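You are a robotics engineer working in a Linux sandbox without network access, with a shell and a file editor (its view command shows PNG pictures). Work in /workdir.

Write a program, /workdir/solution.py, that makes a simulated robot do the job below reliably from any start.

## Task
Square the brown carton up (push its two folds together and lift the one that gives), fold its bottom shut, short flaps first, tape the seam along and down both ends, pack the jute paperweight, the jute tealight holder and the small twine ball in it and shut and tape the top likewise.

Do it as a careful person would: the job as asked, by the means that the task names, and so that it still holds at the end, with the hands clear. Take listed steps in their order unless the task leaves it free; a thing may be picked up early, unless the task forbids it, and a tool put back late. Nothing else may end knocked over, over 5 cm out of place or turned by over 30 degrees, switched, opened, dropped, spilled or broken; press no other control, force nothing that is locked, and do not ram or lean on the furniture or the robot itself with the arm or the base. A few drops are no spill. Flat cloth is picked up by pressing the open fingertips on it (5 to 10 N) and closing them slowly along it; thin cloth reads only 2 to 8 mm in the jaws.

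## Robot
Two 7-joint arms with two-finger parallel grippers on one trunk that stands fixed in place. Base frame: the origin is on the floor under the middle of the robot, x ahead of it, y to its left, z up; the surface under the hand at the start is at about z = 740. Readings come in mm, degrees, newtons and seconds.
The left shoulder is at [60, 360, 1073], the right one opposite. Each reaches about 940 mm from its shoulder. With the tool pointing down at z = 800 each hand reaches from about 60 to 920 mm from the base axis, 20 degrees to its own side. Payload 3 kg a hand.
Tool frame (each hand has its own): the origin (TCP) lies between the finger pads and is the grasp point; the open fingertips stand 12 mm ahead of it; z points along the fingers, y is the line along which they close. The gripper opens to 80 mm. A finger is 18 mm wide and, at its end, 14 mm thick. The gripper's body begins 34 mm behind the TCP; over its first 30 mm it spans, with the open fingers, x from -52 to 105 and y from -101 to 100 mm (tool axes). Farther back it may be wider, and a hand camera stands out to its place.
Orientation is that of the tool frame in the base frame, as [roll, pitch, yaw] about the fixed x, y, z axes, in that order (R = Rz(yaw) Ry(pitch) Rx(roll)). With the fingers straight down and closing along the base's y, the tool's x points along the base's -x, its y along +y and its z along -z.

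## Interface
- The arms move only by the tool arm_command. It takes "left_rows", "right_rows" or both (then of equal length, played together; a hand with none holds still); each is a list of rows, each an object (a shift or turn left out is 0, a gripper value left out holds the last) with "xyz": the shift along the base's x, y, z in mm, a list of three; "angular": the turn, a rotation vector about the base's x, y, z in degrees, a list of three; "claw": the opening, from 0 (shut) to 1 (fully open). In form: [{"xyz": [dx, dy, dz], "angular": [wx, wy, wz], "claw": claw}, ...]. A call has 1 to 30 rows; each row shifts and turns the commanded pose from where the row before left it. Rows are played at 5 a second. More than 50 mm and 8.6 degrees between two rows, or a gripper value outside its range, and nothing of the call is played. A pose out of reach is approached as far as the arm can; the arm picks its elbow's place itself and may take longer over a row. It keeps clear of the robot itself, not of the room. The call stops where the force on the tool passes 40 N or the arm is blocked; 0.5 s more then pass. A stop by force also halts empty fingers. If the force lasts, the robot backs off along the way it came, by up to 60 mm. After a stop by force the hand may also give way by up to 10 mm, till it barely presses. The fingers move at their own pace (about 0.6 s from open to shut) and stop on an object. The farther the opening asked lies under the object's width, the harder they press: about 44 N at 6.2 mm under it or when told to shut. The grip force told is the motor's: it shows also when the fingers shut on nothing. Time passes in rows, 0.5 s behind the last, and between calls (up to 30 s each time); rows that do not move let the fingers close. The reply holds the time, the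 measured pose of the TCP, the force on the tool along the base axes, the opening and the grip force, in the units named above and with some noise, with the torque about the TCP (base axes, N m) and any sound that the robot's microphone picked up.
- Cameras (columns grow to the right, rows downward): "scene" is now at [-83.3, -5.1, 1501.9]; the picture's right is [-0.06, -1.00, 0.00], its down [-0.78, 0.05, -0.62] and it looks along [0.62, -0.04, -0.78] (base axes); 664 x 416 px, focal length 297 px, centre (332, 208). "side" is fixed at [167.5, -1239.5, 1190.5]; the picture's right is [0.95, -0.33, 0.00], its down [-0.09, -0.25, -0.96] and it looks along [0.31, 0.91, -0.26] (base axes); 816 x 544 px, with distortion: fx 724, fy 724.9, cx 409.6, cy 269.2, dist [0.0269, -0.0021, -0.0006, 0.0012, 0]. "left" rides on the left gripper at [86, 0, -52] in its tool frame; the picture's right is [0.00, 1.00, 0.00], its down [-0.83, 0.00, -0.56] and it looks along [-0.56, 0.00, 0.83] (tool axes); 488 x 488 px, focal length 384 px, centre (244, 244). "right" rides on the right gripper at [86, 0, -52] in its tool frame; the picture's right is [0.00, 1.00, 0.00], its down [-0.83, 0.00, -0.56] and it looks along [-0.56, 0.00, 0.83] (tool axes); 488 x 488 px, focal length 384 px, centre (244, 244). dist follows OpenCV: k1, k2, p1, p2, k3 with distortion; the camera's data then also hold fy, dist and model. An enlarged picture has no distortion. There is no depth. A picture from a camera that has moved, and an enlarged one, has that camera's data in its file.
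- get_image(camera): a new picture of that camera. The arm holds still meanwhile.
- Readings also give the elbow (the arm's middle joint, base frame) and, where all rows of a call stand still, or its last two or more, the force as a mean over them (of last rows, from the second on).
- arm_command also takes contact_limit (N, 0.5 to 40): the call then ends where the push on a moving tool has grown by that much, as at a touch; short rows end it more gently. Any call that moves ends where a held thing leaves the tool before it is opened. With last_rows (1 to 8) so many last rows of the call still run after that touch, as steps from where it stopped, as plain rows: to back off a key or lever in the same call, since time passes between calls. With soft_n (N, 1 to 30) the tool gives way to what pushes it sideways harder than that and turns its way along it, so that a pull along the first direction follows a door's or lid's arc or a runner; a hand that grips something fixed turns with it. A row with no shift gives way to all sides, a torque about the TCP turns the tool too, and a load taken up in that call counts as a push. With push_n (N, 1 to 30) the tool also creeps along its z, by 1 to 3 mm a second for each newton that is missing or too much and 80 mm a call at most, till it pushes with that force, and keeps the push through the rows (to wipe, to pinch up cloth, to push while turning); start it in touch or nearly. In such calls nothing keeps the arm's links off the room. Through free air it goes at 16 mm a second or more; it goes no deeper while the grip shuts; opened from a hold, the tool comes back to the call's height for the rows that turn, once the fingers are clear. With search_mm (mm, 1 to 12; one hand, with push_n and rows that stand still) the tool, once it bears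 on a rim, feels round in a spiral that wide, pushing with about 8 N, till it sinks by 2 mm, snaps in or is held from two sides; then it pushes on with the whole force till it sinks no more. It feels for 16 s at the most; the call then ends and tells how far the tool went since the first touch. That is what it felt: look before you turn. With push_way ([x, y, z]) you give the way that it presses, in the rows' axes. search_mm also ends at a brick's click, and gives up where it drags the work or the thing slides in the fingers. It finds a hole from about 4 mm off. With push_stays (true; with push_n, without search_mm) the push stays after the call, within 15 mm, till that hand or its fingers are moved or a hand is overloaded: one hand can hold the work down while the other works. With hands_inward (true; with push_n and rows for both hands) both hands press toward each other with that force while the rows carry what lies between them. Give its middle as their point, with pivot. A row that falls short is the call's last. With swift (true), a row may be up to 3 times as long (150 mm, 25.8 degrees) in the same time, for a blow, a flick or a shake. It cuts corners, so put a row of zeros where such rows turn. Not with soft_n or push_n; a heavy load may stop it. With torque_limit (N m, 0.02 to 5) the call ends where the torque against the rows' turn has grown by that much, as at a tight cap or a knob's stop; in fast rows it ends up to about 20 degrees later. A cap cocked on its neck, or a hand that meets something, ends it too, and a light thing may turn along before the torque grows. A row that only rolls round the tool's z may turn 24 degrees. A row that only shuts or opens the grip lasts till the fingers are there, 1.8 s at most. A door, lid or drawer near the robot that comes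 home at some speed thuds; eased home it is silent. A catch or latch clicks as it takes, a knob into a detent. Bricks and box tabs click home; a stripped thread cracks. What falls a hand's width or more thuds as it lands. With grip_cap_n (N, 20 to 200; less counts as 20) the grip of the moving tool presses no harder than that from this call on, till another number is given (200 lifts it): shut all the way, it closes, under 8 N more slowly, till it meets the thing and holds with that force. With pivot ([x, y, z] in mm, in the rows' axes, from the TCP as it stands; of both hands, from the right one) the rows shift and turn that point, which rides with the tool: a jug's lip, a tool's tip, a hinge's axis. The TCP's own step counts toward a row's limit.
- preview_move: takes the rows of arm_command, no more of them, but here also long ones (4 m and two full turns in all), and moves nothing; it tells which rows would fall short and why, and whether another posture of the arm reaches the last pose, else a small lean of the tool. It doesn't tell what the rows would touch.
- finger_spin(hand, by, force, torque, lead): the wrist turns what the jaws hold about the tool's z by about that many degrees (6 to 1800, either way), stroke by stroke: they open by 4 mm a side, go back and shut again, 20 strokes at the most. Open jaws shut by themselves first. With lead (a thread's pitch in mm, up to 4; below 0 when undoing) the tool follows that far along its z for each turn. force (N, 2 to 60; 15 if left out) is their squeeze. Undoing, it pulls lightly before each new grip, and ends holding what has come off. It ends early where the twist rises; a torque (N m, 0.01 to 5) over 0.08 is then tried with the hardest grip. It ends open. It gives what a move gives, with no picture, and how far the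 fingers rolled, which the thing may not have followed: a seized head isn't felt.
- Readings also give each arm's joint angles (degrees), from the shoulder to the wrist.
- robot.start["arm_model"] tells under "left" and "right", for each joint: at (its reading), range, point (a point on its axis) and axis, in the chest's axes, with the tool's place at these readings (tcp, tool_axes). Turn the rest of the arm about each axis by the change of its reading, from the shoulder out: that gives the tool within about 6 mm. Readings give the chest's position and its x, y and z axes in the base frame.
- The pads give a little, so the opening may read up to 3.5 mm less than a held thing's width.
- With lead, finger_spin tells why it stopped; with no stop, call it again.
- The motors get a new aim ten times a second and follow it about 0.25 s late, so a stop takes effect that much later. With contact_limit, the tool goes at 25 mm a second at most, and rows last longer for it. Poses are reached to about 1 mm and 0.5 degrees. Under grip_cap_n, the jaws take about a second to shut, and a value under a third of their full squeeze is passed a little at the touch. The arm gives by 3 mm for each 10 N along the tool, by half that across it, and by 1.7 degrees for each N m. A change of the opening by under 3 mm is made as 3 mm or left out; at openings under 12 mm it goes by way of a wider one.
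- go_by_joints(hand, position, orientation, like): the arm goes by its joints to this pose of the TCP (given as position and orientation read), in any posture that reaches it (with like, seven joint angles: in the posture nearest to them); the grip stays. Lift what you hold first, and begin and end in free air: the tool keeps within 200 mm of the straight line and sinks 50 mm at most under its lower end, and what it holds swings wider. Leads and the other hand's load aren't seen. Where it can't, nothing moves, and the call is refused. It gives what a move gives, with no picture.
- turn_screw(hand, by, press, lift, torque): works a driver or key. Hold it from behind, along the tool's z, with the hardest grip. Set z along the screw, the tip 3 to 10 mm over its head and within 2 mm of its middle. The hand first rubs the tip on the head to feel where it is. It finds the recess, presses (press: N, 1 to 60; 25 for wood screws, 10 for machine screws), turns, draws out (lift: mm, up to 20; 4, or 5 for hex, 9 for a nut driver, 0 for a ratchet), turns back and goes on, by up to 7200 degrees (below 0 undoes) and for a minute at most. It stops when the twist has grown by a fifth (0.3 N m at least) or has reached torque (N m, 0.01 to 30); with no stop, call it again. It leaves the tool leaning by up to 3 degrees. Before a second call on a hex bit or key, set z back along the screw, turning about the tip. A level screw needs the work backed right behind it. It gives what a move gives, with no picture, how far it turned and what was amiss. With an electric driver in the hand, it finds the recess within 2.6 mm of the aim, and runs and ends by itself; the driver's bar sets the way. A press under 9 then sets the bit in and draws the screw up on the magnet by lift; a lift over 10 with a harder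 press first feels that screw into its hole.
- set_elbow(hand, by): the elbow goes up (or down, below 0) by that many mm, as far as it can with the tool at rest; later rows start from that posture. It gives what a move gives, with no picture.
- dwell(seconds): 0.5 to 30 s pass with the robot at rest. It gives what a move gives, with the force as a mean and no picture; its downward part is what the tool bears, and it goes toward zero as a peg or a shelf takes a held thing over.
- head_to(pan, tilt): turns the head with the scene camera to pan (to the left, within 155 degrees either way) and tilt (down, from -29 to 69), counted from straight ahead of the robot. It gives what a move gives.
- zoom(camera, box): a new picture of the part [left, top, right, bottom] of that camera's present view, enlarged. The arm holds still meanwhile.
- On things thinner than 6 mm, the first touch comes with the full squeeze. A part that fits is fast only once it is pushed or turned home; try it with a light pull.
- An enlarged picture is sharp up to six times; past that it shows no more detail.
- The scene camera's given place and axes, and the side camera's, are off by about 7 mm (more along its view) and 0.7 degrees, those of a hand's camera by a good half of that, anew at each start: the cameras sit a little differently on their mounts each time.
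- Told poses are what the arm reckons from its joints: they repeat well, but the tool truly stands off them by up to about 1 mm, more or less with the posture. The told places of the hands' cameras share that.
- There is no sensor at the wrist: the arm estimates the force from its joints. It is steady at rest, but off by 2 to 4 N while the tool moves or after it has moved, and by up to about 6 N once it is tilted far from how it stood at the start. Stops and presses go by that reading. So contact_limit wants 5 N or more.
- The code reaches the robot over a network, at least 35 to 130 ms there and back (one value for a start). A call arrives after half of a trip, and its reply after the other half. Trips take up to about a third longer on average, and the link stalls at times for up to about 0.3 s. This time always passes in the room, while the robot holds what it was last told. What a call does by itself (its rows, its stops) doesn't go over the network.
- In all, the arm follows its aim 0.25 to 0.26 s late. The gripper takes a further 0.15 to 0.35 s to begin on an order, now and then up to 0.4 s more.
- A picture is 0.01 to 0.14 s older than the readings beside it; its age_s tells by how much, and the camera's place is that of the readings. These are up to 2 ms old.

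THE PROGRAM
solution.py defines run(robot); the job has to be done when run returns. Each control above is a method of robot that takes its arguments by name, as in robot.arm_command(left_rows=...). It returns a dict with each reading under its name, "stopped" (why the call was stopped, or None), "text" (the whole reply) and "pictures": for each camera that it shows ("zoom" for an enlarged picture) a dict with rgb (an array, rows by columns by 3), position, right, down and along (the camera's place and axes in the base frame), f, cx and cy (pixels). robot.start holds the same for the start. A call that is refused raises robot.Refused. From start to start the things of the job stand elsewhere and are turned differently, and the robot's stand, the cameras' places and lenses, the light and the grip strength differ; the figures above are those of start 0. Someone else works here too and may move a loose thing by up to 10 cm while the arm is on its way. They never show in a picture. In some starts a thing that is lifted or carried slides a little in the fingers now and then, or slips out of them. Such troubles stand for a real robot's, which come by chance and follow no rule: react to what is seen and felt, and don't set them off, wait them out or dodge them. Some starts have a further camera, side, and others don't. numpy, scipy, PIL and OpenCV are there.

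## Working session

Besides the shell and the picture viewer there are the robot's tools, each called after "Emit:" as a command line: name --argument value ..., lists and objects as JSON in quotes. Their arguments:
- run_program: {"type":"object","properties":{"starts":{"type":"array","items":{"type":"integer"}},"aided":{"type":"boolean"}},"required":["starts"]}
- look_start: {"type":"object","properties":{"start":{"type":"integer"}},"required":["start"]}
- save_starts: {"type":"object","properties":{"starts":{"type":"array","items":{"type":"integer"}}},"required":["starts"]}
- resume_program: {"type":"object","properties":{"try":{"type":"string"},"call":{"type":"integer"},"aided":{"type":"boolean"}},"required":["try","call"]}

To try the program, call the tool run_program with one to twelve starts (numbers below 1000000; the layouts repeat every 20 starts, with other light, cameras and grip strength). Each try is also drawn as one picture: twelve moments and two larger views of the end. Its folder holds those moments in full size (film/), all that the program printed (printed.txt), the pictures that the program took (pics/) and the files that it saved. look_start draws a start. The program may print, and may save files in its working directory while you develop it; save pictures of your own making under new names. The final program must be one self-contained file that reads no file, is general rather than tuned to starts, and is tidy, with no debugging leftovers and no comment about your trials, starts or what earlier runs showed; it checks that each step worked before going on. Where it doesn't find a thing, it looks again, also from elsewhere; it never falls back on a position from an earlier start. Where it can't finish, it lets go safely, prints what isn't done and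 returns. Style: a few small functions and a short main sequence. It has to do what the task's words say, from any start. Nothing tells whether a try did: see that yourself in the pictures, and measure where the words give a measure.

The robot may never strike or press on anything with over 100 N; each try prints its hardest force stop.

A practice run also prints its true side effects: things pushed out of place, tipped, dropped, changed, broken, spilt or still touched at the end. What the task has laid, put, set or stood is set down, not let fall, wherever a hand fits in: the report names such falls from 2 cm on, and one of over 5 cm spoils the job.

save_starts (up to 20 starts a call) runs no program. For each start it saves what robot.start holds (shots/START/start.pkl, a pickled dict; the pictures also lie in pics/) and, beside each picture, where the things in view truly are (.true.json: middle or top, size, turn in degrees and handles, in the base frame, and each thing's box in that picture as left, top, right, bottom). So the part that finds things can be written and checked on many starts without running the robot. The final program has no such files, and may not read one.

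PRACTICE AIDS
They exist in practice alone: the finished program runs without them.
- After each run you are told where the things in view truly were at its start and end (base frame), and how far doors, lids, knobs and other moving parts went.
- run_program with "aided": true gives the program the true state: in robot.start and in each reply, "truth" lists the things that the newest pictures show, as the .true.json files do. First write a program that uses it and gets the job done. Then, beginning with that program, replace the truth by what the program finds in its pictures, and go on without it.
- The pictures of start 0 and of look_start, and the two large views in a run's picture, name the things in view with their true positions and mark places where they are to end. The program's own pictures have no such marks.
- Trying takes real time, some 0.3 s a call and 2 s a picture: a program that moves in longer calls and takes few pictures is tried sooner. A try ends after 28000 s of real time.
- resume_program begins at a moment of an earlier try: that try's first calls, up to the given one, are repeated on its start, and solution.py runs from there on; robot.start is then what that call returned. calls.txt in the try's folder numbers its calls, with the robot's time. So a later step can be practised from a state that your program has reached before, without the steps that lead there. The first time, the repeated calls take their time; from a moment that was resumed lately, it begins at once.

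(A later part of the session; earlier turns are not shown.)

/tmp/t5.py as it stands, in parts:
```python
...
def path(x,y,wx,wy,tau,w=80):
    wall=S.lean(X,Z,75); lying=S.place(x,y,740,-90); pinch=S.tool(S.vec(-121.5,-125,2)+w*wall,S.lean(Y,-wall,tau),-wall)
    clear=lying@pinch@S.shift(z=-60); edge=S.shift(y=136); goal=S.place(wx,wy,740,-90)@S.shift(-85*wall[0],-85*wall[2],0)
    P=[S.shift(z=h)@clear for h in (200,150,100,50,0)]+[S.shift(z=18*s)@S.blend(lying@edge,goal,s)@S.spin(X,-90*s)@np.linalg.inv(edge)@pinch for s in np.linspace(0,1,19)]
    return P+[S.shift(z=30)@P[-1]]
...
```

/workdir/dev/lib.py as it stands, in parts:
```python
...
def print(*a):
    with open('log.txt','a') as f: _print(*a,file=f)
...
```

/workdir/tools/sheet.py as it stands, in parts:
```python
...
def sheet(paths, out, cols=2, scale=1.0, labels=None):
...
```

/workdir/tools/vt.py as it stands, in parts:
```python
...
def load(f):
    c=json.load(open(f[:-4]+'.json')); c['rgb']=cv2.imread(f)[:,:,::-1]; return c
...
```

Emit:
run_program --starts '[210,211,212,213,214,215,216,217,218,219]'

```text
start 210: the program ran to its end; ended at 1256 s after 657 calls; force stops 1, the hardest at 40 N; side effects: none; picture: runs/104_start210/film.png
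truly, at the start (base frame, mm): brown carton middle [678.0, -224.0, 742.0], turned -71.0 degrees; jute paperweight middle [644.0, 161.0, 765.0], turned -171.0 degrees; brown carton inside top [636.0, -238.0, 828.0], turned -71.0 degrees; jute tealight holder middle [628.0, 260.0, 769.0], turned -171.0 degrees; small twine ball middle [660.0, 63.0, 770.0], turned -171.0 degrees; project board middle [644.0, 161.0, 744.0], turned -171.0 degrees; brown carton left bottom flap middle [582.0, -219.0, 749.0], turned to 0.0 degrees (shut 90.0, open 0.0); brown carton front bottom flap middle [589.0, -254.0, 742.0], turned to 0.0 degrees (shut 90.0, open 0.0); brown carton left wall middle [667.0, -191.0, 749.0], turned to 2.0 degrees (shut 90.0, open 0.0); brown carton back bottom flap middle [643.0, -415.0, 752.0], turned to 0.0 degrees (shut 90.0, open 0.0); brown carton left top flap middle [752.0, -162.0, 749.0], turned to 0.0 degrees (shut 90.0, open 0.0); brown carton right bottom flap middle [658.0, -447.0, 745.0], turned to -0.0 degrees (shut 90.0, open 0.0); brown carton back wall middle [732.0, -385.0, 752.0], turned to 178.0 degrees (shut 90.0, open 0.0); brown carton front top flap middle [767.0, -194.0, 742.0], turned to 0.0 degrees (shut 90.0, open 0.0)
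truly, at the end (base frame, mm): brown carton middle [630.0, -148.0, 792.0], turned -90.0 degrees; jute paperweight middle [566.0, -55.0, 764.0], turned -179.0 degrees; brown carton inside top [544.0, -148.0, 748.0], turned -90.0 degrees; jute tealight holder middle [566.0, -224.0, 767.0], turned -163.0 degrees; small twine ball middle [563.0, -140.0, 764.0], turned -139.0 degrees; red tape gun middle [705.0, -571.0, 769.0], turned -11.0 degrees; brown carton right top flap middle [543.0, -227.0, 839.0], turned to 90.0 degrees (shut 90.0, open 0.0)
truly, parts that move: brown carton left bottom flap turns from 90 (shut) to 0 (open) degrees: 0 at the start, -3.8 to 127 on the way, 89.7 at the end; brown carton front bottom flap turns from 90 (shut) to 0 (open) degrees: 0 at the start, 0 to 90.3 on the way, 90 at the end; brown carton left wall turns from 90 (shut) to 0 (open) degrees: 2 at the start, 2 to 124.9 on the way, 89.2 at the end; brown carton back bottom flap turns from 90 (shut) to 0 (open) degrees: 0 at the start, -1.3 to 90.3 on the way, 90 at the end; brown carton left top flap turns from 90 (shut) to 0 (open) degrees: 0 at the start, -0.8 to 123.7 on the way, 90 at the end; brown carton right bottom flap turns from 90 (shut) to 0 (open) degrees: -0 at the start, -0.2 to 121.4 on the way, 89.7 at the end; brown carton back wall turns from 90 (shut) to 0 (open) degrees: 178 at the start, 55.1 to 178 on the way, 90.8 at the end; brown carton front top flap turns from 90 (shut) to 0 (open) degrees: 0 at the start, -0.6 to 90.3 on the way, 90.2 at the end
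The carton is packed, shut and taped.

start 211: the program ran to its end; ended at 1110 s after 577 calls; force stops 1, the hardest at 40 N; side effects: none; picture: runs/104_start211/film.png
truly, at the start (base frame, mm): brown carton middle [467.0, -127.0, 742.0], turned -108.0 degrees; jute paperweight middle [470.0, 231.0, 765.0], turned -141.0 degrees; brown carton inside top [424.0, -113.0, 828.0], turned -108.0 degrees; jute tealight holder middle [408.0, 309.0, 769.0], turned -141.0 degrees; small twine ball middle [533.0, 153.0, 770.0], turned -141.0 degrees; brown carton left top flap middle [563.0, -120.0, 749.0], turned to 0.0 degrees (shut 90.0, open 0.0); brown carton front top flap middle [556.0, -155.0, 742.0], turned to 0.0 degrees (shut 90.0, open 0.0); brown carton left wall middle [477.0, -93.0, 749.0], turned to 2.0 degrees (shut 90.0, open 0.0); project board middle [470.0, 231.0, 744.0], turned -141.0 degrees; brown carton back top flap middle [505.0, -317.0, 752.0], turned to 0.0 degrees (shut 90.0, open 0.0); carton leaflet middle [787.0, -114.0, 873.0], turned -100.0 degrees; brown carton back wall middle [415.0, -289.0, 752.0], turned to 178.0 degrees (shut 90.0, open 0.0); brown carton left bottom flap middle [391.0, -66.0, 749.0], turned to 0.0 degrees (shut 90.0, open 0.0); brown carton front bottom flap middle [377.0, -98.0, 742.0], turned to 0.0 degrees (shut 90.0, open 0.0); brown carton back bottom flap middle [326.0, -260.0, 752.0], turned to 0.0 degrees (shut 90.0, open 0.0); brown carton right bottom flap middle [319.0, -295.0, 745.0], turned to -0.0 degrees (shut 90.0, open 0.0)
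truly, at the end (base frame, mm): brown carton middle [472.0, -188.0, 792.0], turned -91.0 degrees; jute paperweight middle [409.0, -96.0, 764.0], turned -179.0 degrees; brown carton inside top [386.0, -187.0, 748.0], turned -91.0 degrees; jute tealight holder middle [408.0, -260.0, 767.0], turned -136.0 degrees; small twine ball middle [404.0, -181.0, 764.0], turned -117.0 degrees; red tape gun middle [498.0, -493.0, 769.0], turned -24.0 degrees; brown carton right top flap middle [383.0, -268.0, 839.0], turned to 90.0 degrees (shut 90.0, open 0.0); brown carton right wall middle [383.0, -311.0, 792.0], turned to 88.2 degrees (shut 90.0, open 0.0); brown carton front top flap middle [429.0, -188.0, 843.0], turned to 90.2 degrees (shut 90.0, open 0.0); brown carton back top flap middle [342.0, -191.0, 843.0], turned to 90.3 degrees (shut 90.0, open 0.0); brown carton right bottom flap middle [383.0, -268.0, 745.0], turned to 89.7 degrees (shut 90.0, open 0.0); brown carton back wall middle [299.0, -190.0, 792.0], turned to 91.8 degrees (shut 90.0, open 0.0); brown carton front bottom flap middle [429.0, -188.0, 742.0], turned to 90.0 degrees (shut 90.0, open 0.0); brown carton left top flap middle [388.0, -111.0, 839.0], turned to 90.0 degrees (shut 90.0, open 0.0); brown carton back bottom flap middle [342.0, -191.0, 742.0], turned to 90.0 degrees (shut 90.0, open 0.0)
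truly, parts that move: brown carton left top flap turns from 90 (shut) to 0 (open) degrees: 0 at the start, -1.4 to 124.6 on the way, 90 at the end; brown carton front top flap turns from 90 (shut) to 0 (open) degrees: 0 at the start, 0 to 90.3 on the way, 90.2 at the end; brown carton left wall turns from 90 (shut) to 0 (open) degrees: 2 at the start, 2 to 125.1 on the way, 88.2 at the end; brown carton back top flap turns from 90 (shut) to 0 (open) degrees: 0 at the start, -2.1 to 90.3 on the way, 90.3 at the end; brown carton back wall turns from 90 (shut) to 0 (open) degrees: 178 at the start, 54.9 to 178 on the way, 91.8 at the end; brown carton left bottom flap turns from 90 (shut) to 0 (open) degrees: 0 at the start, -3.5 to 126.6 on the way, 89.7 at the end; brown carton front bottom flap turns from 90 (shut) to 0 (open) degrees: 0 at the start, -2.9 to 90.3 on the way, 90 at the end; brown carton back bottom flap turns from 90 (shut) to 0 (open) degrees: 0 at the start, 0 to 90.2 on the way, 90 at the end
Trouble: the small twine ball was missed.
The carton is packed, shut and taped.

start 212: the program ran to its end; ended at 1046 s after 566 calls; force stops 0; side effects: none; picture: runs/104_start212/film.png
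truly, at the start (base frame, mm): jute paperweight middle [551.0, 145.0, 765.0], turned -92.0 degrees; brown carton inside top [375.0, -140.0, 828.0], turned -90.0 degrees; jute tealight holder middle [451.0, 148.0, 769.0], turned -92.0 degrees; small twine ball middle [651.0, 142.0, 770.0], turned -92.0 degrees; carton leaflet middle [715.0, -195.0, 873.0], turned -90.0 degrees; project board middle [551.0, 145.0, 744.0], turned -92.0 degrees; brown carton back top flap middle [514.0, -310.0, 752.0], turned to 0.0 degrees (shut 90.0, open 0.0); brown carton right top flap middle [510.0, -345.0, 745.0], turned to -0.0 degrees (shut 90.0, open 0.0); brown carton front top flap middle [514.0, -140.0, 742.0], turned to 0.0 degrees (shut 90.0, open 0.0); brown carton back wall middle [420.0, -310.0, 752.0], turned to 178.0 degrees (shut 90.0, open 0.0); brown carton left top flap middle [510.0, -105.0, 749.0], turned to 0.0 degrees (shut 90.0, open 0.0); brown carton right wall middle [420.0, -345.0, 745.0], turned to 2.0 degrees (shut 90.0, open 0.0); brown carton left wall middle [420.0, -105.0, 749.0], turned to 2.0 degrees (shut 90.0, open 0.0); red tape gun middle [450.0, -529.0, 769.0], turned 0.0 degrees; brown carton back bottom flap middle [326.0, -310.0, 752.0], turned to 0.0 degrees (shut 90.0, open 0.0); brown carton right bottom flap middle [330.0, -345.0, 745.0], turned to -0.0 degrees (shut 90.0, open 0.0)
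truly, at the end (base frame, mm): brown carton middle [472.0, -185.0, 792.0], turned -89.0 degrees; jute paperweight middle [405.0, -96.0, 764.0], turned 3.0 degrees; brown carton inside top [386.0, -187.0, 748.0], turned -89.0 degrees; jute tealight holder middle [411.0, -261.0, 767.0], turned -63.0 degrees; small twine ball middle [405.0, -181.0, 764.0], turned -70.0 degrees; red tape gun middle [448.0, -530.0, 769.0], turned 0.0 degrees; brown carton right top flap middle [386.0, -268.0, 839.0], turned to 90.0 degrees (shut 90.0, open 0.0); brown carton right wall middle [388.0, -311.0, 792.0], turned to 88.2 degrees (shut 90.0, open 0.0); brown carton back top flap middle [342.0, -193.0, 843.0], turned to 90.3 degrees (shut 90.0, open 0.0); brown carton right bottom flap middle [386.0, -268.0, 745.0], turned to 89.7 degrees (shut 90.0, open 0.0); brown carton front top flap middle [429.0, -186.0, 843.0], turned to 90.2 degrees (shut 90.0, open 0.0); lining kit tray middle [560.0, 708.0, 758.0], turned -90.0 degrees; brown carton back wall middle [299.0, -194.0, 792.0], turned to 91.8 degrees (shut 90.0, open 0.0); brown carton back bottom flap middle [342.0, -193.0, 742.0], turned to 90.0 degrees (shut 90.0, open 0.0); brown carton front bottom flap middle [429.0, -186.0, 742.0], turned to 90.0 degrees (shut 90.0, open 0.0)
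truly, parts that move: brown carton back top flap turns from 90 (shut) to 0 (open) degrees: 0 at the start, -1.5 to 90.3 on the way, 90.3 at the end; brown carton right top flap turns from 90 (shut) to 0 (open) degrees: -0 at the start, -2.2 to 124.7 on the way, 90 at the end; brown carton front top flap turns from 90 (shut) to 0 (open) degrees: 0 at the start, 0 to 90.2 on the way, 90.2 at the end; brown carton back wall turns from 90 (shut) to 0 (open) degrees: 178 at the start, 49.7 to 178 on the way, 91.8 at the end; brown carton left top flap turns from 90 (shut) to 0 (open) degrees: 0 at the start, -1 to 124.1 on the way, 90 at the end; brown carton right wall turns from 90 (shut) to 0 (open) degrees: 2 at the start, 2 to 130.3 on the way, 88.2 at the end; brown carton left wall turns from 90 (shut) to 0 (open) degrees: 2 at the start, 2 to 130.3 on the way, 88.2 at the end; brown carton back bottom flap turns from 90 (shut) to 0 (open) degrees: 0 at the start, -0.1 to 90.2 on the way, 90 at the end
The carton is packed, shut and taped.

start 213: the program ran to its end; ended at 1049 s after 564 calls; force stops 0; side effects: none; picture: runs/104_start213/film.png
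truly, at the start (base frame, mm): jute paperweight middle [645.0, 162.0, 765.0], turned 138.0 degrees; brown carton inside top [478.0, -185.0, 828.0], turned -85.0 degrees; jute tealight holder middle [712.0, 236.0, 769.0], turned 138.0 degrees; small twine ball middle [577.0, 87.0, 770.0], turned 138.0 degrees; project board middle [645.0, 162.0, 744.0], turned 138.0 degrees; brown carton left bottom flap middle [430.0, -154.0, 749.0], turned to 0.0 degrees (shut 90.0, open 0.0); brown carton front bottom flap middle [429.0, -189.0, 742.0], turned to 0.0 degrees (shut 90.0, open 0.0); brown carton left wall middle [520.0, -146.0, 749.0], turned to 2.0 degrees (shut 90.0, open 0.0); brown carton back bottom flap middle [444.0, -359.0, 752.0], turned to 0.0 degrees (shut 90.0, open 0.0); brown carton back wall middle [537.0, -351.0, 752.0], turned to 178.0 degrees (shut 90.0, open 0.0); brown carton left top flap middle [609.0, -139.0, 749.0], turned to 0.0 degrees (shut 90.0, open 0.0); brown carton front top flap middle [616.0, -173.0, 742.0], turned to 0.0 degrees (shut 90.0, open 0.0); brown carton right bottom flap middle [451.0, -393.0, 745.0], turned to -0.0 degrees (shut 90.0, open 0.0); brown carton right wall middle [540.0, -386.0, 745.0], turned to 2.0 degrees (shut 90.0, open 0.0); brown carton back top flap middle [631.0, -342.0, 752.0], turned to 0.0 degrees (shut 90.0, open 0.0); brown carton right top flap middle [630.0, -378.0, 745.0], turned to -0.0 degrees (shut 90.0, open 0.0)
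truly, at the end (base frame, mm): brown carton middle [548.0, -219.0, 792.0], turned -90.0 degrees; jute paperweight middle [483.0, -128.0, 764.0], turned -178.0 degrees; brown carton inside top [461.0, -219.0, 748.0], turned -90.0 degrees; jute tealight holder middle [485.0, -291.0, 767.0], turned 148.0 degrees; small twine ball middle [481.0, -211.0, 764.0], turned 166.0 degrees; red tape gun middle [604.0, -629.0, 769.0], turned -14.0 degrees; brown carton right wall middle [461.0, -343.0, 792.0], turned to 88.3 degrees (shut 90.0, open 0.0); brown carton right top flap middle [460.0, -300.0, 839.0], turned to 90.0 degrees (shut 90.0, open 0.0)
truly, parts that move: brown carton left bottom flap turns from 90 (shut) to 0 (open) degrees: 0 at the start, -3.8 to 125.8 on the way, 89.7 at the end; brown carton front bottom flap turns from 90 (shut) to 0 (open) degrees: 0 at the start, 0 to 90.3 on the way, 90 at the end; brown carton left wall turns from 90 (shut) to 0 (open) degrees: 2 at the start, 2 to 129.5 on the way, 88.3 at the end; brown carton back bottom flap turns from 90 (shut) to 0 (open) degrees: 0 at the start, -1.5 to 90.3 on the way, 90 at the end; brown carton back wall turns from 90 (shut) to 0 (open) degrees: 178 at the start, 50.5 to 178 on the way, 91.7 at the end; brown carton left top flap turns from 90 (shut) to 0 (open) degrees: 0 at the start, -1.5 to 123.4 on the way, 90 at the end; brown carton front top flap turns from 90 (shut) to 0 (open) degrees: 0 at the start, -0.5 to 90.3 on the way, 90.2 at the end; brown carton right bottom flap turns from 90 (shut) to 0 (open) degrees: -0 at the start, -0.7 to 122.7 on the way, 89.7 at the end
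The carton is packed, shut and taped.

start 214: the program ran to its end; ended at 1044 s after 555 calls; force stops 0; side effects: none; picture: runs/104_start214/film.png
truly, at the start (base frame, mm): brown carton middle [520.0, -90.0, 742.0], turned -90.0 degrees; jute paperweight middle [578.0, 245.0, 765.0], turned 76.0 degrees; brown carton inside top [475.0, -90.0, 828.0], turned -90.0 degrees; jute tealight holder middle [675.0, 220.0, 769.0], turned 76.0 degrees; small twine ball middle [481.0, 270.0, 770.0], turned 76.0 degrees; brown carton back top flap middle [614.0, -260.0, 752.0], turned to 0.0 degrees (shut 90.0, open 0.0); brown carton right top flap middle [610.0, -295.0, 745.0], turned to -0.0 degrees (shut 90.0, open 0.0); carton leaflet middle [815.0, -145.0, 873.0], turned -90.0 degrees; brown carton back wall middle [520.0, -260.0, 752.0], turned to 178.0 degrees (shut 90.0, open 0.0); brown carton right wall middle [520.0, -295.0, 745.0], turned to 2.0 degrees (shut 90.0, open 0.0); brown carton front top flap middle [614.0, -90.0, 742.0], turned to 0.0 degrees (shut 90.0, open 0.0); brown carton left top flap middle [610.0, -55.0, 749.0], turned to 0.0 degrees (shut 90.0, open 0.0); project board middle [578.0, 245.0, 744.0], turned 76.0 degrees; brown carton back bottom flap middle [426.0, -260.0, 752.0], turned to 0.0 degrees (shut 90.0, open 0.0); brown carton left wall middle [520.0, -55.0, 749.0], turned to 2.0 degrees (shut 90.0, open 0.0); brown carton right bottom flap middle [430.0, -295.0, 745.0], turned to -0.0 degrees (shut 90.0, open 0.0)
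truly, at the end (base frame, mm): brown carton middle [486.0, -188.0, 792.0], turned -89.0 degrees; jute paperweight middle [418.0, -99.0, 764.0], turned -177.0 degrees; brown carton inside top [399.0, -190.0, 748.0], turned -89.0 degrees; jute tealight holder middle [423.0, -262.0, 767.0], turned 89.0 degrees; small twine ball middle [420.0, -184.0, 764.0], turned 84.0 degrees; red tape gun middle [550.0, -478.0, 769.0], turned 0.0 degrees; brown carton right top flap middle [400.0, -271.0, 839.0], turned to 90.0 degrees (shut 90.0, open 0.0); brown carton right wall middle [402.0, -315.0, 792.0], turned to 88.3 degrees (shut 90.0, open 0.0); brown carton front top flap middle [443.0, -189.0, 843.0], turned to 90.2 degrees (shut 90.0, open 0.0); brown carton back top flap middle [355.0, -196.0, 843.0], turned to 90.3 degrees (shut 90.0, open 0.0); brown carton right bottom flap middle [400.0, -271.0, 745.0], turned to 89.7 degrees (shut 90.0, open 0.0); brown carton back wall middle [312.0, -197.0, 792.0], turned to 91.7 degrees (shut 90.0, open 0.0); brown carton front bottom flap middle [443.0, -189.0, 742.0], turned to 90.0 degrees (shut 90.0, open 0.0); brown carton left top flap middle [398.0, -114.0, 839.0], turned to 90.0 degrees (shut 90.0, open 0.0); brown carton back bottom flap middle [355.0, -196.0, 742.0], turned to 90.0 degrees (shut 90.0, open 0.0)
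truly, parts that move: brown carton back top flap turns from 90 (shut) to 0 (open) degrees: 0 at the start, -4.8 to 90.3 on the way, 90.3 at the end; brown carton right top flap turns from 90 (shut) to 0 (open) degrees: -0 at the start, -1.9 to 123.7 on the way, 90 at the end; brown carton back wall turns from 90 (shut) to 0 (open) degrees: 178 at the start, 49.5 to 178 on the way, 91.7 at the end; brown carton right wall turns from 90 (shut) to 0 (open) degrees: 2 at the start, 2 to 130.5 on the way, 88.3 at the end; brown carton front top flap turns from 90 (shut) to 0 (open) degrees: 0 at the start, -0.2 to 90.3 on the way, 90.2 at the end; brown carton left top flap turns from 90 (shut) to 0 (open) degrees: 0 at the start, -1.4 to 123.1 on the way, 90 at the end; brown carton back bottom flap turns from 90 (shut) to 0 (open) degrees: 0 at the start, -1.6 to 90.3 on the way, 90 at the end; brown carton left wall turns from 90 (shut) to 0 (open) degrees: 2 at the start, 2 to 130.5 on the way, 88.3 at the end
The carton is packed, shut and taped.

start 215: the program ran to its end; ended at 1120 s after 582 calls; force stops 0; side effects: none; picture: runs/104_start215/film.png
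truly, at the start (base frame, mm): jute paperweight middle [489.0, 153.0, 765.0], turned 97.0 degrees; brown carton inside top [375.0, -140.0, 828.0], turned -90.0 degrees; jute tealight holder middle [588.0, 166.0, 769.0], turned 97.0 degrees; small twine ball middle [390.0, 140.0, 770.0], turned 97.0 degrees; carton leaflet middle [715.0, -195.0, 873.0], turned -90.0 degrees; brown carton back top flap middle [514.0, -310.0, 752.0], turned to 0.0 degrees (shut 90.0, open 0.0); brown carton right top flap middle [510.0, -345.0, 745.0], turned to -0.0 degrees (shut 90.0, open 0.0); brown carton front top flap middle [514.0, -140.0, 742.0], turned to 0.0 degrees (shut 90.0, open 0.0); brown carton left top flap middle [510.0, -105.0, 749.0], turned to 0.0 degrees (shut 90.0, open 0.0); brown carton back wall middle [420.0, -310.0, 752.0], turned to 178.0 degrees (shut 90.0, open 0.0); project board middle [489.0, 153.0, 744.0], turned 97.0 degrees; brown carton right wall middle [420.0, -345.0, 745.0], turned to 2.0 degrees (shut 90.0, open 0.0); brown carton left wall middle [420.0, -105.0, 749.0], turned to 2.0 degrees (shut 90.0, open 0.0); brown carton back bottom flap middle [326.0, -310.0, 752.0], turned to 0.0 degrees (shut 90.0, open 0.0); red tape gun middle [450.0, -530.0, 769.0], turned 0.0 degrees; brown carton right bottom flap middle [330.0, -345.0, 745.0], turned to -0.0 degrees (shut 90.0, open 0.0)
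truly, at the end (base frame, mm): brown carton middle [469.0, -197.0, 792.0], turned -89.0 degrees; jute paperweight middle [400.0, -107.0, 764.0], turned -177.0 degrees; brown carton inside top [382.0, -198.0, 748.0], turned -89.0 degrees; jute tealight holder middle [406.0, -269.0, 767.0], turned 118.0 degrees; small twine ball middle [403.0, -190.0, 764.0], turned 133.0 degrees; red tape gun middle [450.0, -530.0, 769.0], turned 0.0 degrees; brown carton right top flap middle [382.0, -280.0, 839.0], turned to 90.0 degrees (shut 90.0, open 0.0); brown carton right wall middle [384.0, -323.0, 792.0], turned to 88.1 degrees (shut 90.0, open 0.0); brown carton back top flap middle [339.0, -204.0, 843.0], turned to 90.3 degrees (shut 90.0, open 0.0); brown carton front top flap middle [426.0, -198.0, 843.0], turned to 90.2 degrees (shut 90.0, open 0.0); brown carton right bottom flap middle [382.0, -280.0, 745.0], turned to 89.7 degrees (shut 90.0, open 0.0); lining kit tray middle [560.0, 708.0, 758.0], turned -90.0 degrees; brown carton back wall middle [296.0, -205.0, 792.0], turned to 91.9 degrees (shut 90.0, open 0.0); brown carton back bottom flap middle [339.0, -204.0, 742.0], turned to 90.0 degrees (shut 90.0, open 0.0); brown carton front bottom flap middle [426.0, -198.0, 742.0], turned to 90.0 degrees (shut 90.0, open 0.0); brown carton left top flap middle [383.0, -122.0, 839.0], turned to 90.0 degrees (shut 90.0, open 0.0)
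truly, parts that move: brown carton back top flap turns from 90 (shut) to 0 (open) degrees: 0 at the start, -3.6 to 90.3 on the way, 90.3 at the end; brown carton right top flap turns from 90 (shut) to 0 (open) degrees: -0 at the start, -1.9 to 122.9 on the way, 90 at the end; brown carton front top flap turns from 90 (shut) to 0 (open) degrees: 0 at the start, 0 to 90.3 on the way, 90.2 at the end; brown carton left top flap turns from 90 (shut) to 0 (open) degrees: 0 at the start, -1.5 to 123.9 on the way, 90 at the end; brown carton back wall turns from 90 (shut) to 0 (open) degrees: 178 at the start, 51 to 178 on the way, 91.9 at the end; brown carton right wall turns from 90 (shut) to 0 (open) degrees: 2 at the start, 2 to 129 on the way, 88.1 at the end; brown carton left wall turns from 90 (shut) to 0 (open) degrees: 2 at the start, 2 to 129 on the way, 88.1 at the end; brown carton back bottom flap turns from 90 (shut) to 0 (open) degrees: 0 at the start, 0 to 90.3 on the way, 90 at the end
Trouble: the jute tealight holder was missed.
The carton is packed, shut and taped.

start 216: the program ran to its end; ended at 1110 s after 576 calls; force stops 0; side effects: none; picture: runs/104_start216/film.png
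truly, at the start (base frame, mm): jute paperweight middle [619.0, 150.0, 765.0], turned 123.0 degrees; brown carton inside top [364.0, -162.0, 828.0], turned -78.0 degrees; jute tealight holder middle [703.0, 204.0, 769.0], turned 123.0 degrees; small twine ball middle [535.0, 96.0, 770.0], turned 123.0 degrees; brown carton back top flap middle [534.0, -301.0, 752.0], turned to 0.0 degrees (shut 90.0, open 0.0); brown carton right top flap middle [537.0, -336.0, 745.0], turned to -0.0 degrees (shut 90.0, open 0.0); brown carton back wall middle [442.0, -320.0, 752.0], turned to 178.0 degrees (shut 90.0, open 0.0); project board middle [619.0, 150.0, 744.0], turned 123.0 degrees; brown carton right wall middle [449.0, -354.0, 745.0], turned to 2.0 degrees (shut 90.0, open 0.0); brown carton back bottom flap middle [350.0, -339.0, 752.0], turned to 0.0 degrees (shut 90.0, open 0.0); brown carton right bottom flap middle [361.0, -372.0, 745.0], turned to -0.0 degrees (shut 90.0, open 0.0); carton leaflet middle [784.0, -265.0, 873.0], turned -105.0 degrees; brown carton front top flap middle [499.0, -134.0, 742.0], turned to 0.0 degrees (shut 90.0, open 0.0); brown carton left top flap middle [488.0, -101.0, 749.0], turned to 0.0 degrees (shut 90.0, open 0.0); brown carton left wall middle [400.0, -119.0, 749.0], turned to 2.0 degrees (shut 90.0, open 0.0); red tape gun middle [454.0, -587.0, 769.0], turned -7.0 degrees
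truly, at the end (base frame, mm): brown carton middle [470.0, -186.0, 792.0], turned -89.0 degrees; jute paperweight middle [402.0, -96.0, 764.0], turned -177.0 degrees; brown carton inside top [383.0, -187.0, 748.0], turned -89.0 degrees; jute tealight holder middle [410.0, -258.0, 767.0], turned 139.0 degrees; small twine ball middle [404.0, -180.0, 764.0], turned 154.0 degrees; red tape gun middle [454.0, -587.0, 769.0], turned -6.0 degrees; brown carton right wall middle [386.0, -312.0, 792.0], turned to 88.2 degrees (shut 90.0, open 0.0); brown carton right top flap middle [384.0, -269.0, 839.0], turned to 90.0 degrees (shut 90.0, open 0.0); lining kit tray middle [610.0, 658.0, 758.0], turned -90.0 degrees; brown carton right bottom flap middle [384.0, -269.0, 745.0], turned to 89.7 degrees (shut 90.0, open 0.0); brown carton back top flap middle [340.0, -194.0, 843.0], turned to 90.3 degrees (shut 90.0, open 0.0); brown carton front top flap middle [427.0, -186.0, 843.0], turned to 90.1 degrees (shut 90.0, open 0.0)
truly, parts that move: brown carton back top flap turns from 90 (shut) to 0 (open) degrees: 0 at the start, -4.5 to 90.3 on the way, 90.3 at the end; brown carton right top flap turns from 90 (shut) to 0 (open) degrees: -0 at the start, -2.1 to 123.9 on the way, 90 at the end; brown carton back wall turns from 90 (shut) to 0 (open) degrees: 178 at the start, 50.4 to 178 on the way, 91.8 at the end; brown carton right wall turns from 90 (shut) to 0 (open) degrees: 2 at the start, 2 to 129.6 on the way, 88.2 at the end; brown carton back bottom flap turns from 90 (shut) to 0 (open) degrees: 0 at the start, -0.3 to 90.2 on the way, 90 at the end; brown carton right bottom flap turns from 90 (shut) to 0 (open) degrees: -0 at the start, -0 to 124.8 on the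 way, 89.7 at the end; brown carton front top flap turns from 90 (shut) to 0 (open) degrees: 0 at the start, -0.3 to 90.2 on the way, 90.1 at the end; brown carton left top flap turns from 90 (shut) to 0 (open) degrees: 0 at the start, -1.4 to 124.3 on the way, 90 at the end
The carton is packed, shut and taped.

start 217: the program ran to its end; ended at 1118 s after 581 calls; force stops 0; side effects: none; picture: runs/104_start217/film.png
truly, at the start (base frame, mm): jute paperweight middle [631.0, 126.0, 765.0], turned -72.0 degrees; brown carton inside top [439.0, -205.0, 828.0], turned -85.0 degrees; jute tealight holder middle [536.0, 95.0, 769.0], turned -72.0 degrees; small twine ball middle [726.0, 157.0, 770.0], turned -72.0 degrees; brown carton back wall middle [497.0, -371.0, 752.0], turned to 178.0 degrees (shut 90.0, open 0.0); brown carton right wall middle [500.0, -406.0, 745.0], turned to 2.0 degrees (shut 90.0, open 0.0); brown carton back top flap middle [591.0, -363.0, 752.0], turned to 0.0 degrees (shut 90.0, open 0.0); brown carton right top flap middle [590.0, -398.0, 745.0], turned to -0.0 degrees (shut 90.0, open 0.0); brown carton back bottom flap middle [404.0, -378.0, 752.0], turned to 0.0 degrees (shut 90.0, open 0.0); brown carton right bottom flap middle [410.0, -413.0, 745.0], turned to -0.0 degrees (shut 90.0, open 0.0); project board middle [631.0, 126.0, 744.0], turned -72.0 degrees; red tape gun middle [565.0, -576.0, 769.0], turned -2.0 degrees; brown carton front top flap middle [577.0, -194.0, 742.0], turned to 0.0 degrees (shut 90.0, open 0.0); brown carton left wall middle [481.0, -166.0, 749.0], turned to 2.0 degrees (shut 90.0, open 0.0); brown carton front bottom flap middle [390.0, -209.0, 742.0], turned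 to 0.0 degrees (shut 90.0, open 0.0); brown carton left top flap middle [571.0, -159.0, 749.0], turned to 0.0 degrees (shut 90.0, open 0.0)
truly, at the end (base frame, mm): brown carton middle [539.0, -217.0, 792.0], turned -89.0 degrees; jute paperweight middle [470.0, -127.0, 764.0], turned 2.0 degrees; brown carton inside top [453.0, -218.0, 748.0], turned -89.0 degrees; jute tealight holder middle [476.0, -293.0, 767.0], turned -43.0 degrees; small twine ball middle [470.0, -212.0, 764.0], turned -54.0 degrees; red tape gun middle [565.0, -575.0, 769.0], turned -2.0 degrees; brown carton right wall middle [454.0, -343.0, 792.0], turned to 88.2 degrees (shut 90.0, open 0.0); brown carton right top flap middle [452.0, -299.0, 839.0], turned to 90.0 degrees (shut 90.0, open 0.0); brown carton front top flap middle [496.0, -218.0, 843.0], turned to 90.2 degrees (shut 90.0, open 0.0); brown carton right bottom flap middle [452.0, -299.0, 745.0], turned to 89.7 degrees (shut 90.0, open 0.0); brown carton back top flap middle [409.0, -224.0, 843.0], turned to 90.3 degrees (shut 90.0, open 0.0); brown carton back wall middle [366.0, -224.0, 792.0], turned to 91.8 degrees (shut 90.0, open 0.0)
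truly, parts that move: brown carton back wall turns from 90 (shut) to 0 (open) degrees: 178 at the start, 49.4 to 178 on the way, 91.8 at the end; brown carton right wall turns from 90 (shut) to 0 (open) degrees: 2 at the start, 2 to 130.6 on the way, 88.2 at the end; brown carton back top flap turns from 90 (shut) to 0 (open) degrees: 0 at the start, -4.8 to 90.3 on the way, 90.3 at the end; brown carton right top flap turns from 90 (shut) to 0 (open) degrees: -0 at the start, -2.2 to 125.2 on the way, 90 at the end; brown carton back bottom flap turns from 90 (shut) to 0 (open) degrees: 0 at the start, -1.6 to 90.3 on the way, 90 at the end; brown carton right bottom flap turns from 90 (shut) to 0 (open) degrees: -0 at the start, -0 to 123.9 on the way, 89.7 at the end; brown carton front top flap turns from 90 (shut) to 0 (open) degrees: 0 at the start, -0.3 to 90.3 on the way, 90.2 at the end; brown carton left wall turns from 90 (shut) to 0 (open) degrees: 2 at the start, 2 to 130.6 on the way, 88.2 at the end
The carton is packed, shut and taped.

start 218: the program ran to its end; ended at 1068 s after 583 calls; force stops 0; side effects: none; picture: runs/104_start218/film.png
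truly, at the start (base frame, mm): jute paperweight middle [526.0, 142.0, 765.0], turned 110.0 degrees; brown carton inside top [459.0, -153.0, 828.0], turned -88.0 degrees; jute tealight holder middle [620.0, 176.0, 769.0], turned 110.0 degrees; small twine ball middle [432.0, 107.0, 770.0], turned 110.0 degrees; brown carton back wall middle [508.0, -321.0, 752.0], turned to 178.0 degrees (shut 90.0, open 0.0); brown carton right wall middle [509.0, -357.0, 745.0], turned to 2.0 degrees (shut 90.0, open 0.0); brown carton back bottom flap middle [414.0, -324.0, 752.0], turned to 0.0 degrees (shut 90.0, open 0.0); brown carton back top flap middle [602.0, -319.0, 752.0], turned to 0.0 degrees (shut 90.0, open 0.0); brown carton right bottom flap middle [419.0, -359.0, 745.0], turned to -0.0 degrees (shut 90.0, open 0.0); brown carton left wall middle [502.0, -116.0, 749.0], turned to 2.0 degrees (shut 90.0, open 0.0); brown carton front bottom flap middle [409.0, -154.0, 742.0], turned to 0.0 degrees (shut 90.0, open 0.0); brown carton front top flap middle [597.0, -149.0, 742.0], turned to 0.0 degrees (shut 90.0, open 0.0); brown carton left bottom flap middle [412.0, -119.0, 749.0], turned to 0.0 degrees (shut 90.0, open 0.0); brown carton left top flap middle [592.0, -114.0, 749.0], turned to 0.0 degrees (shut 90.0, open 0.0); carton leaflet middle [779.0, -210.0, 873.0], turned -88.0 degrees; project board middle [526.0, 142.0, 744.0], turned 110.0 degrees
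truly, at the end (base frame, mm): brown carton middle [475.0, -226.0, 792.0], turned -89.0 degrees; jute paperweight middle [408.0, -142.0, 763.0], turned -178.0 degrees; brown carton inside top [388.0, -227.0, 748.0], turned -89.0 degrees; jute tealight holder middle [414.0, -310.0, 767.0], turned 134.0 degrees; small twine ball middle [411.0, -220.0, 764.0], turned 145.0 degrees; red tape gun middle [479.0, -537.0, 769.0], turned 18.0 degrees; brown carton right wall middle [390.0, -352.0, 792.0], turned to 88.3 degrees (shut 90.0, open 0.0); brown carton front top flap middle [432.0, -227.0, 843.0], turned to 90.1 degrees (shut 90.0, open 0.0); brown carton back top flap middle [345.0, -233.0, 843.0], turned to 90.3 degrees (shut 90.0, open 0.0); brown carton right bottom flap middle [388.0, -309.0, 745.0], turned to 89.7 degrees (shut 90.0, open 0.0); brown carton back wall middle [302.0, -234.0, 792.0], turned to 91.7 degrees (shut 90.0, open 0.0); lining kit tray middle [610.0, 658.0, 758.0], turned -90.0 degrees; brown carton front bottom flap middle [432.0, -227.0, 742.0], turned to 90.0 degrees (shut 90.0, open 0.0); brown carton back bottom flap middle [345.0, -233.0, 742.0], turned to 90.0 degrees (shut 90.0, open 0.0); brown carton left top flap middle [388.0, -151.0, 839.0], turned to 90.0 degrees (shut 90.0, open 0.0)
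truly, parts that move: brown carton back wall turns from 90 (shut) to 0 (open) degrees: 178 at the start, 50.1 to 178 on the way, 91.7 at the end; brown carton right wall turns from 90 (shut) to 0 (open) degrees: 2 at the start, 2 to 129.9 on the way, 88.3 at the end; brown carton back bottom flap turns from 90 (shut) to 0 (open) degrees: 0 at the start, 0 to 90.3 on the way, 90 at the end; brown carton back top flap turns from 90 (shut) to 0 (open) degrees: 0 at the start, -1.8 to 90.3 on the way, 90.3 at the end; brown carton right bottom flap turns from 90 (shut) to 0 (open) degrees: -0 at the start, -0.3 to 129.1 on the way, 89.7 at the end; brown carton left wall turns from 90 (shut) to 0 (open) degrees: 2 at the start, 2 to 129.9 on the way, 88.3 at the end; brown carton front bottom flap turns from 90 (shut) to 0 (open) degrees: 0 at the start, -2.2 to 90.3 on the way, 90 at the end; brown carton front top flap turns from 90 (shut) to 0 (open) degrees: 0 at the start, 0 to 90.2 on the way, 90.1 at the end
The carton is packed, shut and taped.

start 219: the program ran to its end; ended at 1106 s after 577 calls; force stops 1, the hardest at 40 N; side effects: none; picture: runs/104_start219/film.png
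truly, at the start (base frame, mm): jute paperweight middle [667.0, 205.0, 765.0], turned 102.0 degrees; brown carton inside top [517.0, -75.0, 828.0], turned -95.0 degrees; jute tealight holder middle [765.0, 226.0, 769.0], turned 102.0 degrees; small twine ball middle [569.0, 185.0, 770.0], turned 102.0 degrees; brown carton back wall middle [548.0, -248.0, 752.0], turned to 178.0 degrees (shut 90.0, open 0.0); brown carton back bottom flap middle [454.0, -240.0, 752.0], turned to 0.0 degrees (shut 90.0, open 0.0); brown carton back top flap middle [641.0, -255.0, 752.0], turned to 0.0 degrees (shut 90.0, open 0.0); brown carton right wall middle [545.0, -283.0, 745.0], turned to 2.0 degrees (shut 90.0, open 0.0); brown carton left wall middle [564.0, -44.0, 749.0], turned to 2.0 degrees (shut 90.0, open 0.0); brown carton right bottom flap middle [455.0, -276.0, 745.0], turned to -0.0 degrees (shut 90.0, open 0.0); brown carton right top flap middle [635.0, -290.0, 745.0], turned to -0.0 degrees (shut 90.0, open 0.0); brown carton front bottom flap middle [468.0, -71.0, 742.0], turned to 0.0 degrees (shut 90.0, open 0.0); brown carton front top flap middle [655.0, -86.0, 742.0], turned to 0.0 degrees (shut 90.0, open 0.0); brown carton left bottom flap middle [475.0, -36.0, 749.0], turned to 0.0 degrees (shut 90.0, open 0.0); brown carton left top flap middle [654.0, -51.0, 749.0], turned to 0.0 degrees (shut 90.0, open 0.0); carton leaflet middle [822.0, -151.0, 873.0], turned -101.0 degrees
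truly, at the end (base frame, mm): brown carton middle [492.0, -191.0, 792.0], turned -91.0 degrees; jute paperweight middle [429.0, -99.0, 764.0], turned -179.0 degrees; brown carton inside top [405.0, -190.0, 748.0], turned -91.0 degrees; jute tealight holder middle [427.0, -264.0, 767.0], turned 110.0 degrees; small twine ball middle [427.0, -184.0, 764.0], turned 120.0 degrees; red tape gun middle [549.0, -555.0, 769.0], turned 4.0 degrees; brown carton right wall middle [403.0, -314.0, 792.0], turned to 88.2 degrees (shut 90.0, open 0.0); brown carton right top flap middle [403.0, -271.0, 839.0], turned to 90.0 degrees (shut 90.0, open 0.0); brown carton front top flap middle [449.0, -191.0, 843.0], turned to 90.2 degrees (shut 90.0, open 0.0); brown carton right bottom flap middle [403.0, -271.0, 745.0], turned to 89.7 degrees (shut 90.0, open 0.0); brown carton back top flap middle [362.0, -194.0, 843.0], turned to 90.3 degrees (shut 90.0, open 0.0)
truly, parts that move: brown carton back wall turns from 90 (shut) to 0 (open) degrees: 178 at the start, 54.7 to 178 on the way, 91.8 at the end; brown carton back bottom flap turns from 90 (shut) to 0 (open) degrees: 0 at the start, -1.2 to 90.3 on the way, 90 at the end; brown carton back top flap turns from 90 (shut) to 0 (open) degrees: 0 at the start, -2.9 to 90.3 on the way, 90.3 at the end; brown carton right wall turns from 90 (shut) to 0 (open) degrees: 2 at the start, 2 to 125.3 on the way, 88.2 at the end; brown carton left wall turns from 90 (shut) to 0 (open) degrees: 2 at the start, 2 to 125.3 on the way, 88.2 at the end; brown carton right bottom flap turns from 90 (shut) to 0 (open) degrees: -0 at the start, -0 to 122.2 on the way, 89.7 at the end; brown carton right top flap turns from 90 (shut) to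 0 (open) degrees: -0 at the start, -2 to 124 on the way, 90 at the end; brown carton front bottom flap turns from 90 (shut) to 0 (open) degrees: 0 at the start, -3.3 to 90.3 on the way, 90 at the end
The carton is packed, shut and taped.
```

View /workdir/runs/104_start210/film.png

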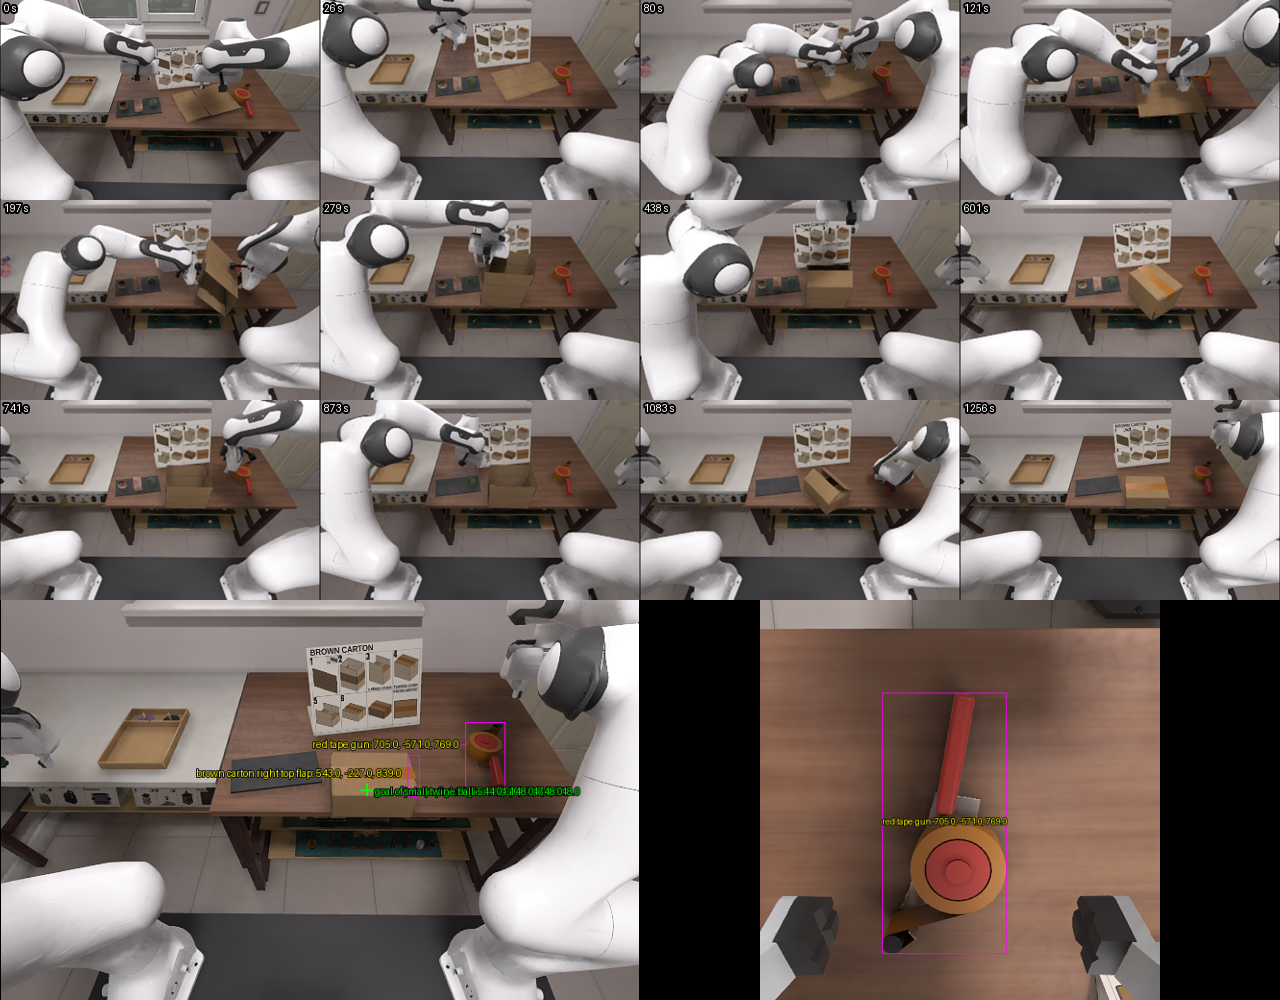

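```bash
cd /workdir; ls runs/104_start210 runs/104_start210/film; ls runs/104_start210/pics | grep png | tr '\n' ' '; cat tools/sheet.py; grep -n -i "stop" runs/104_start21[019]/calls.txt | head
```

```text
runs/104_start210:
calls.txt
film
film.png
pics
printed.txt
solution.py

runs/104_start210/film:
00_0s.png
01_26s.png
02_80s.png
03_121s.png
04_197s.png
05_279s.png
06_438s.png
07_601s.png
08_741s.png
09_873s.png
10_1083s.png
11_1256s.png
000_left.png 000_right.png 000_scene.png 000_side.png 010_scene.png 012_scene.png 014_scene.png 017_left.png 021_left.png 024_left.png 032_left.png 039_right.png 043_right.png 046_right.png 054_right.png 058_right.png 062_right.png 065_right.png 093_right.png 119_right.png 165_left.png 169_left.png 182_left.png 211_right.png 214_right.png 227_left.png 231_left.png 244_left.png 274_left.png 278_left.png 297_left.png 300_left.png 307_right.png 310_right.png 376_left.png 395_left.png 398_left.png 404_right.png 411_right.png 414_right.png 420_left.png 438_left.png 441_left.png 448_right.png 454_left.png 457_left.png 460_left.png 463_left.png 466_left.png 469_left.png 491_left.png 494_left.png 497_left.png 520_left.png 523_left.png 542_left.png 555_left.png 583_left.png 586_left.png 605_left.png 611_right.png 614_right.png 678_left.png 697_left.png 700_left.png 706_right.png 712_right.png 715_right.png import sys, cv2, numpy as np
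def sheet(paths, out, cols=2, scale=1.0, labels=None):
    ims=[]
    for i,p in enumerate(paths):
        im=cv2.imread(p) if isinstance(p,str) else p.copy()
        im=cv2.resize(im,None,fx=scale,fy=scale,interpolation=cv2.INTER_AREA if scale<1 else cv2.INTER_CUBIC)
        lab = labels[i] if labels else (p[-32:] if isinstance(p,str) else str(i))
        cv2.putText(im,lab,(4,14),0,0.45,(0,0,0),3); cv2.putText(im,lab,(4,14),0,0.45,(0,255,255),1)
        ims.append(im)
    h=max(i.shape[0] for i in ims); w=max(i.shape[1] for i in ims)
    rows=(len(ims)+cols-1)//cols
    S=np.zeros((rows*h,cols*w,3),np.uint8)
    for k,im in enumerate(ims):
        r,c=divmod(k,cols); S[r*h:r*h+im.shape[0],c*w:c*w+im.shape[1]]=im
    cv2.imwrite(out,S)
if __name__=='__main__':
    sheet(sys.argv[4:],sys.argv[1],int(sys.argv[2]),float(sys.argv[3]))
```

```bash
cd /workdir; cat > tools/tapeviews.py <<'E'
import sys, json, glob, cv2, numpy as np
sys.path.insert(0,'tools')
from sheet import sheet
run=sys.argv[1]; starts=sys.argv[3:]
ims=[];labs=[]
for s in starts:
    fs=[]
    for f in sorted(glob.glob(f'runs/{run}_start{s}/pics/*_left.png')+glob.glob(f'runs/{run}_start{s}/pics/*_right.png')):
        j=json.load(open(f[:-4]+'.json'))
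        a=j['along']
        if abs(a[1])>0.6: fs.append(f)
    print(s,[f.split('/')[-1] for f in fs])
    fs=fs[-6:]
    for f in fs: ims.append(cv2.imread(f)[60:430,40:450]); labs.append(f'{s} '+f.split('/')[-1])
sheet(ims,sys.argv[2],6,0.62,labs)
E
python3 tools/tapeviews.py 104 view/a.png 210 211 212 213 214; python3 tools/tapeviews.py 104 view/b.png 215 216 217 218 219
```

```text
210 ['398_left.png', '404_right.png', '441_left.png', '448_right.png', '700_left.png', '706_right.png']
211 ['331_left.png', '337_right.png', '375_left.png', '381_right.png', '620_left.png', '626_right.png']
212 ['327_left.png', '333_right.png', '388_left.png', '395_right.png', '607_left.png', '613_right.png']
213 ['336_left.png', '343_right.png', '380_left.png', '386_right.png', '604_left.png', '611_right.png']
214 ['337_left.png', '344_right.png', '381_left.png', '387_right.png', '597_left.png', '603_right.png']
215 ['330_left.png', '337_right.png', '374_left.png', '380_right.png', '624_left.png', '630_right.png']
216 ['352_left.png', '359_right.png', '396_left.png', '402_right.png', '617_left.png', '623_right.png']
217 ['359_left.png', '365_right.png', '402_left.png', '409_right.png', '624_left.png', '630_right.png']
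218 ['358_left.png', '364_right.png', '401_left.png', '408_right.png', '624_left.png', '630_right.png']
219 ['356_left.png', '363_right.png', '400_left.png', '406_right.png', '618_left.png', '624_right.png']
```

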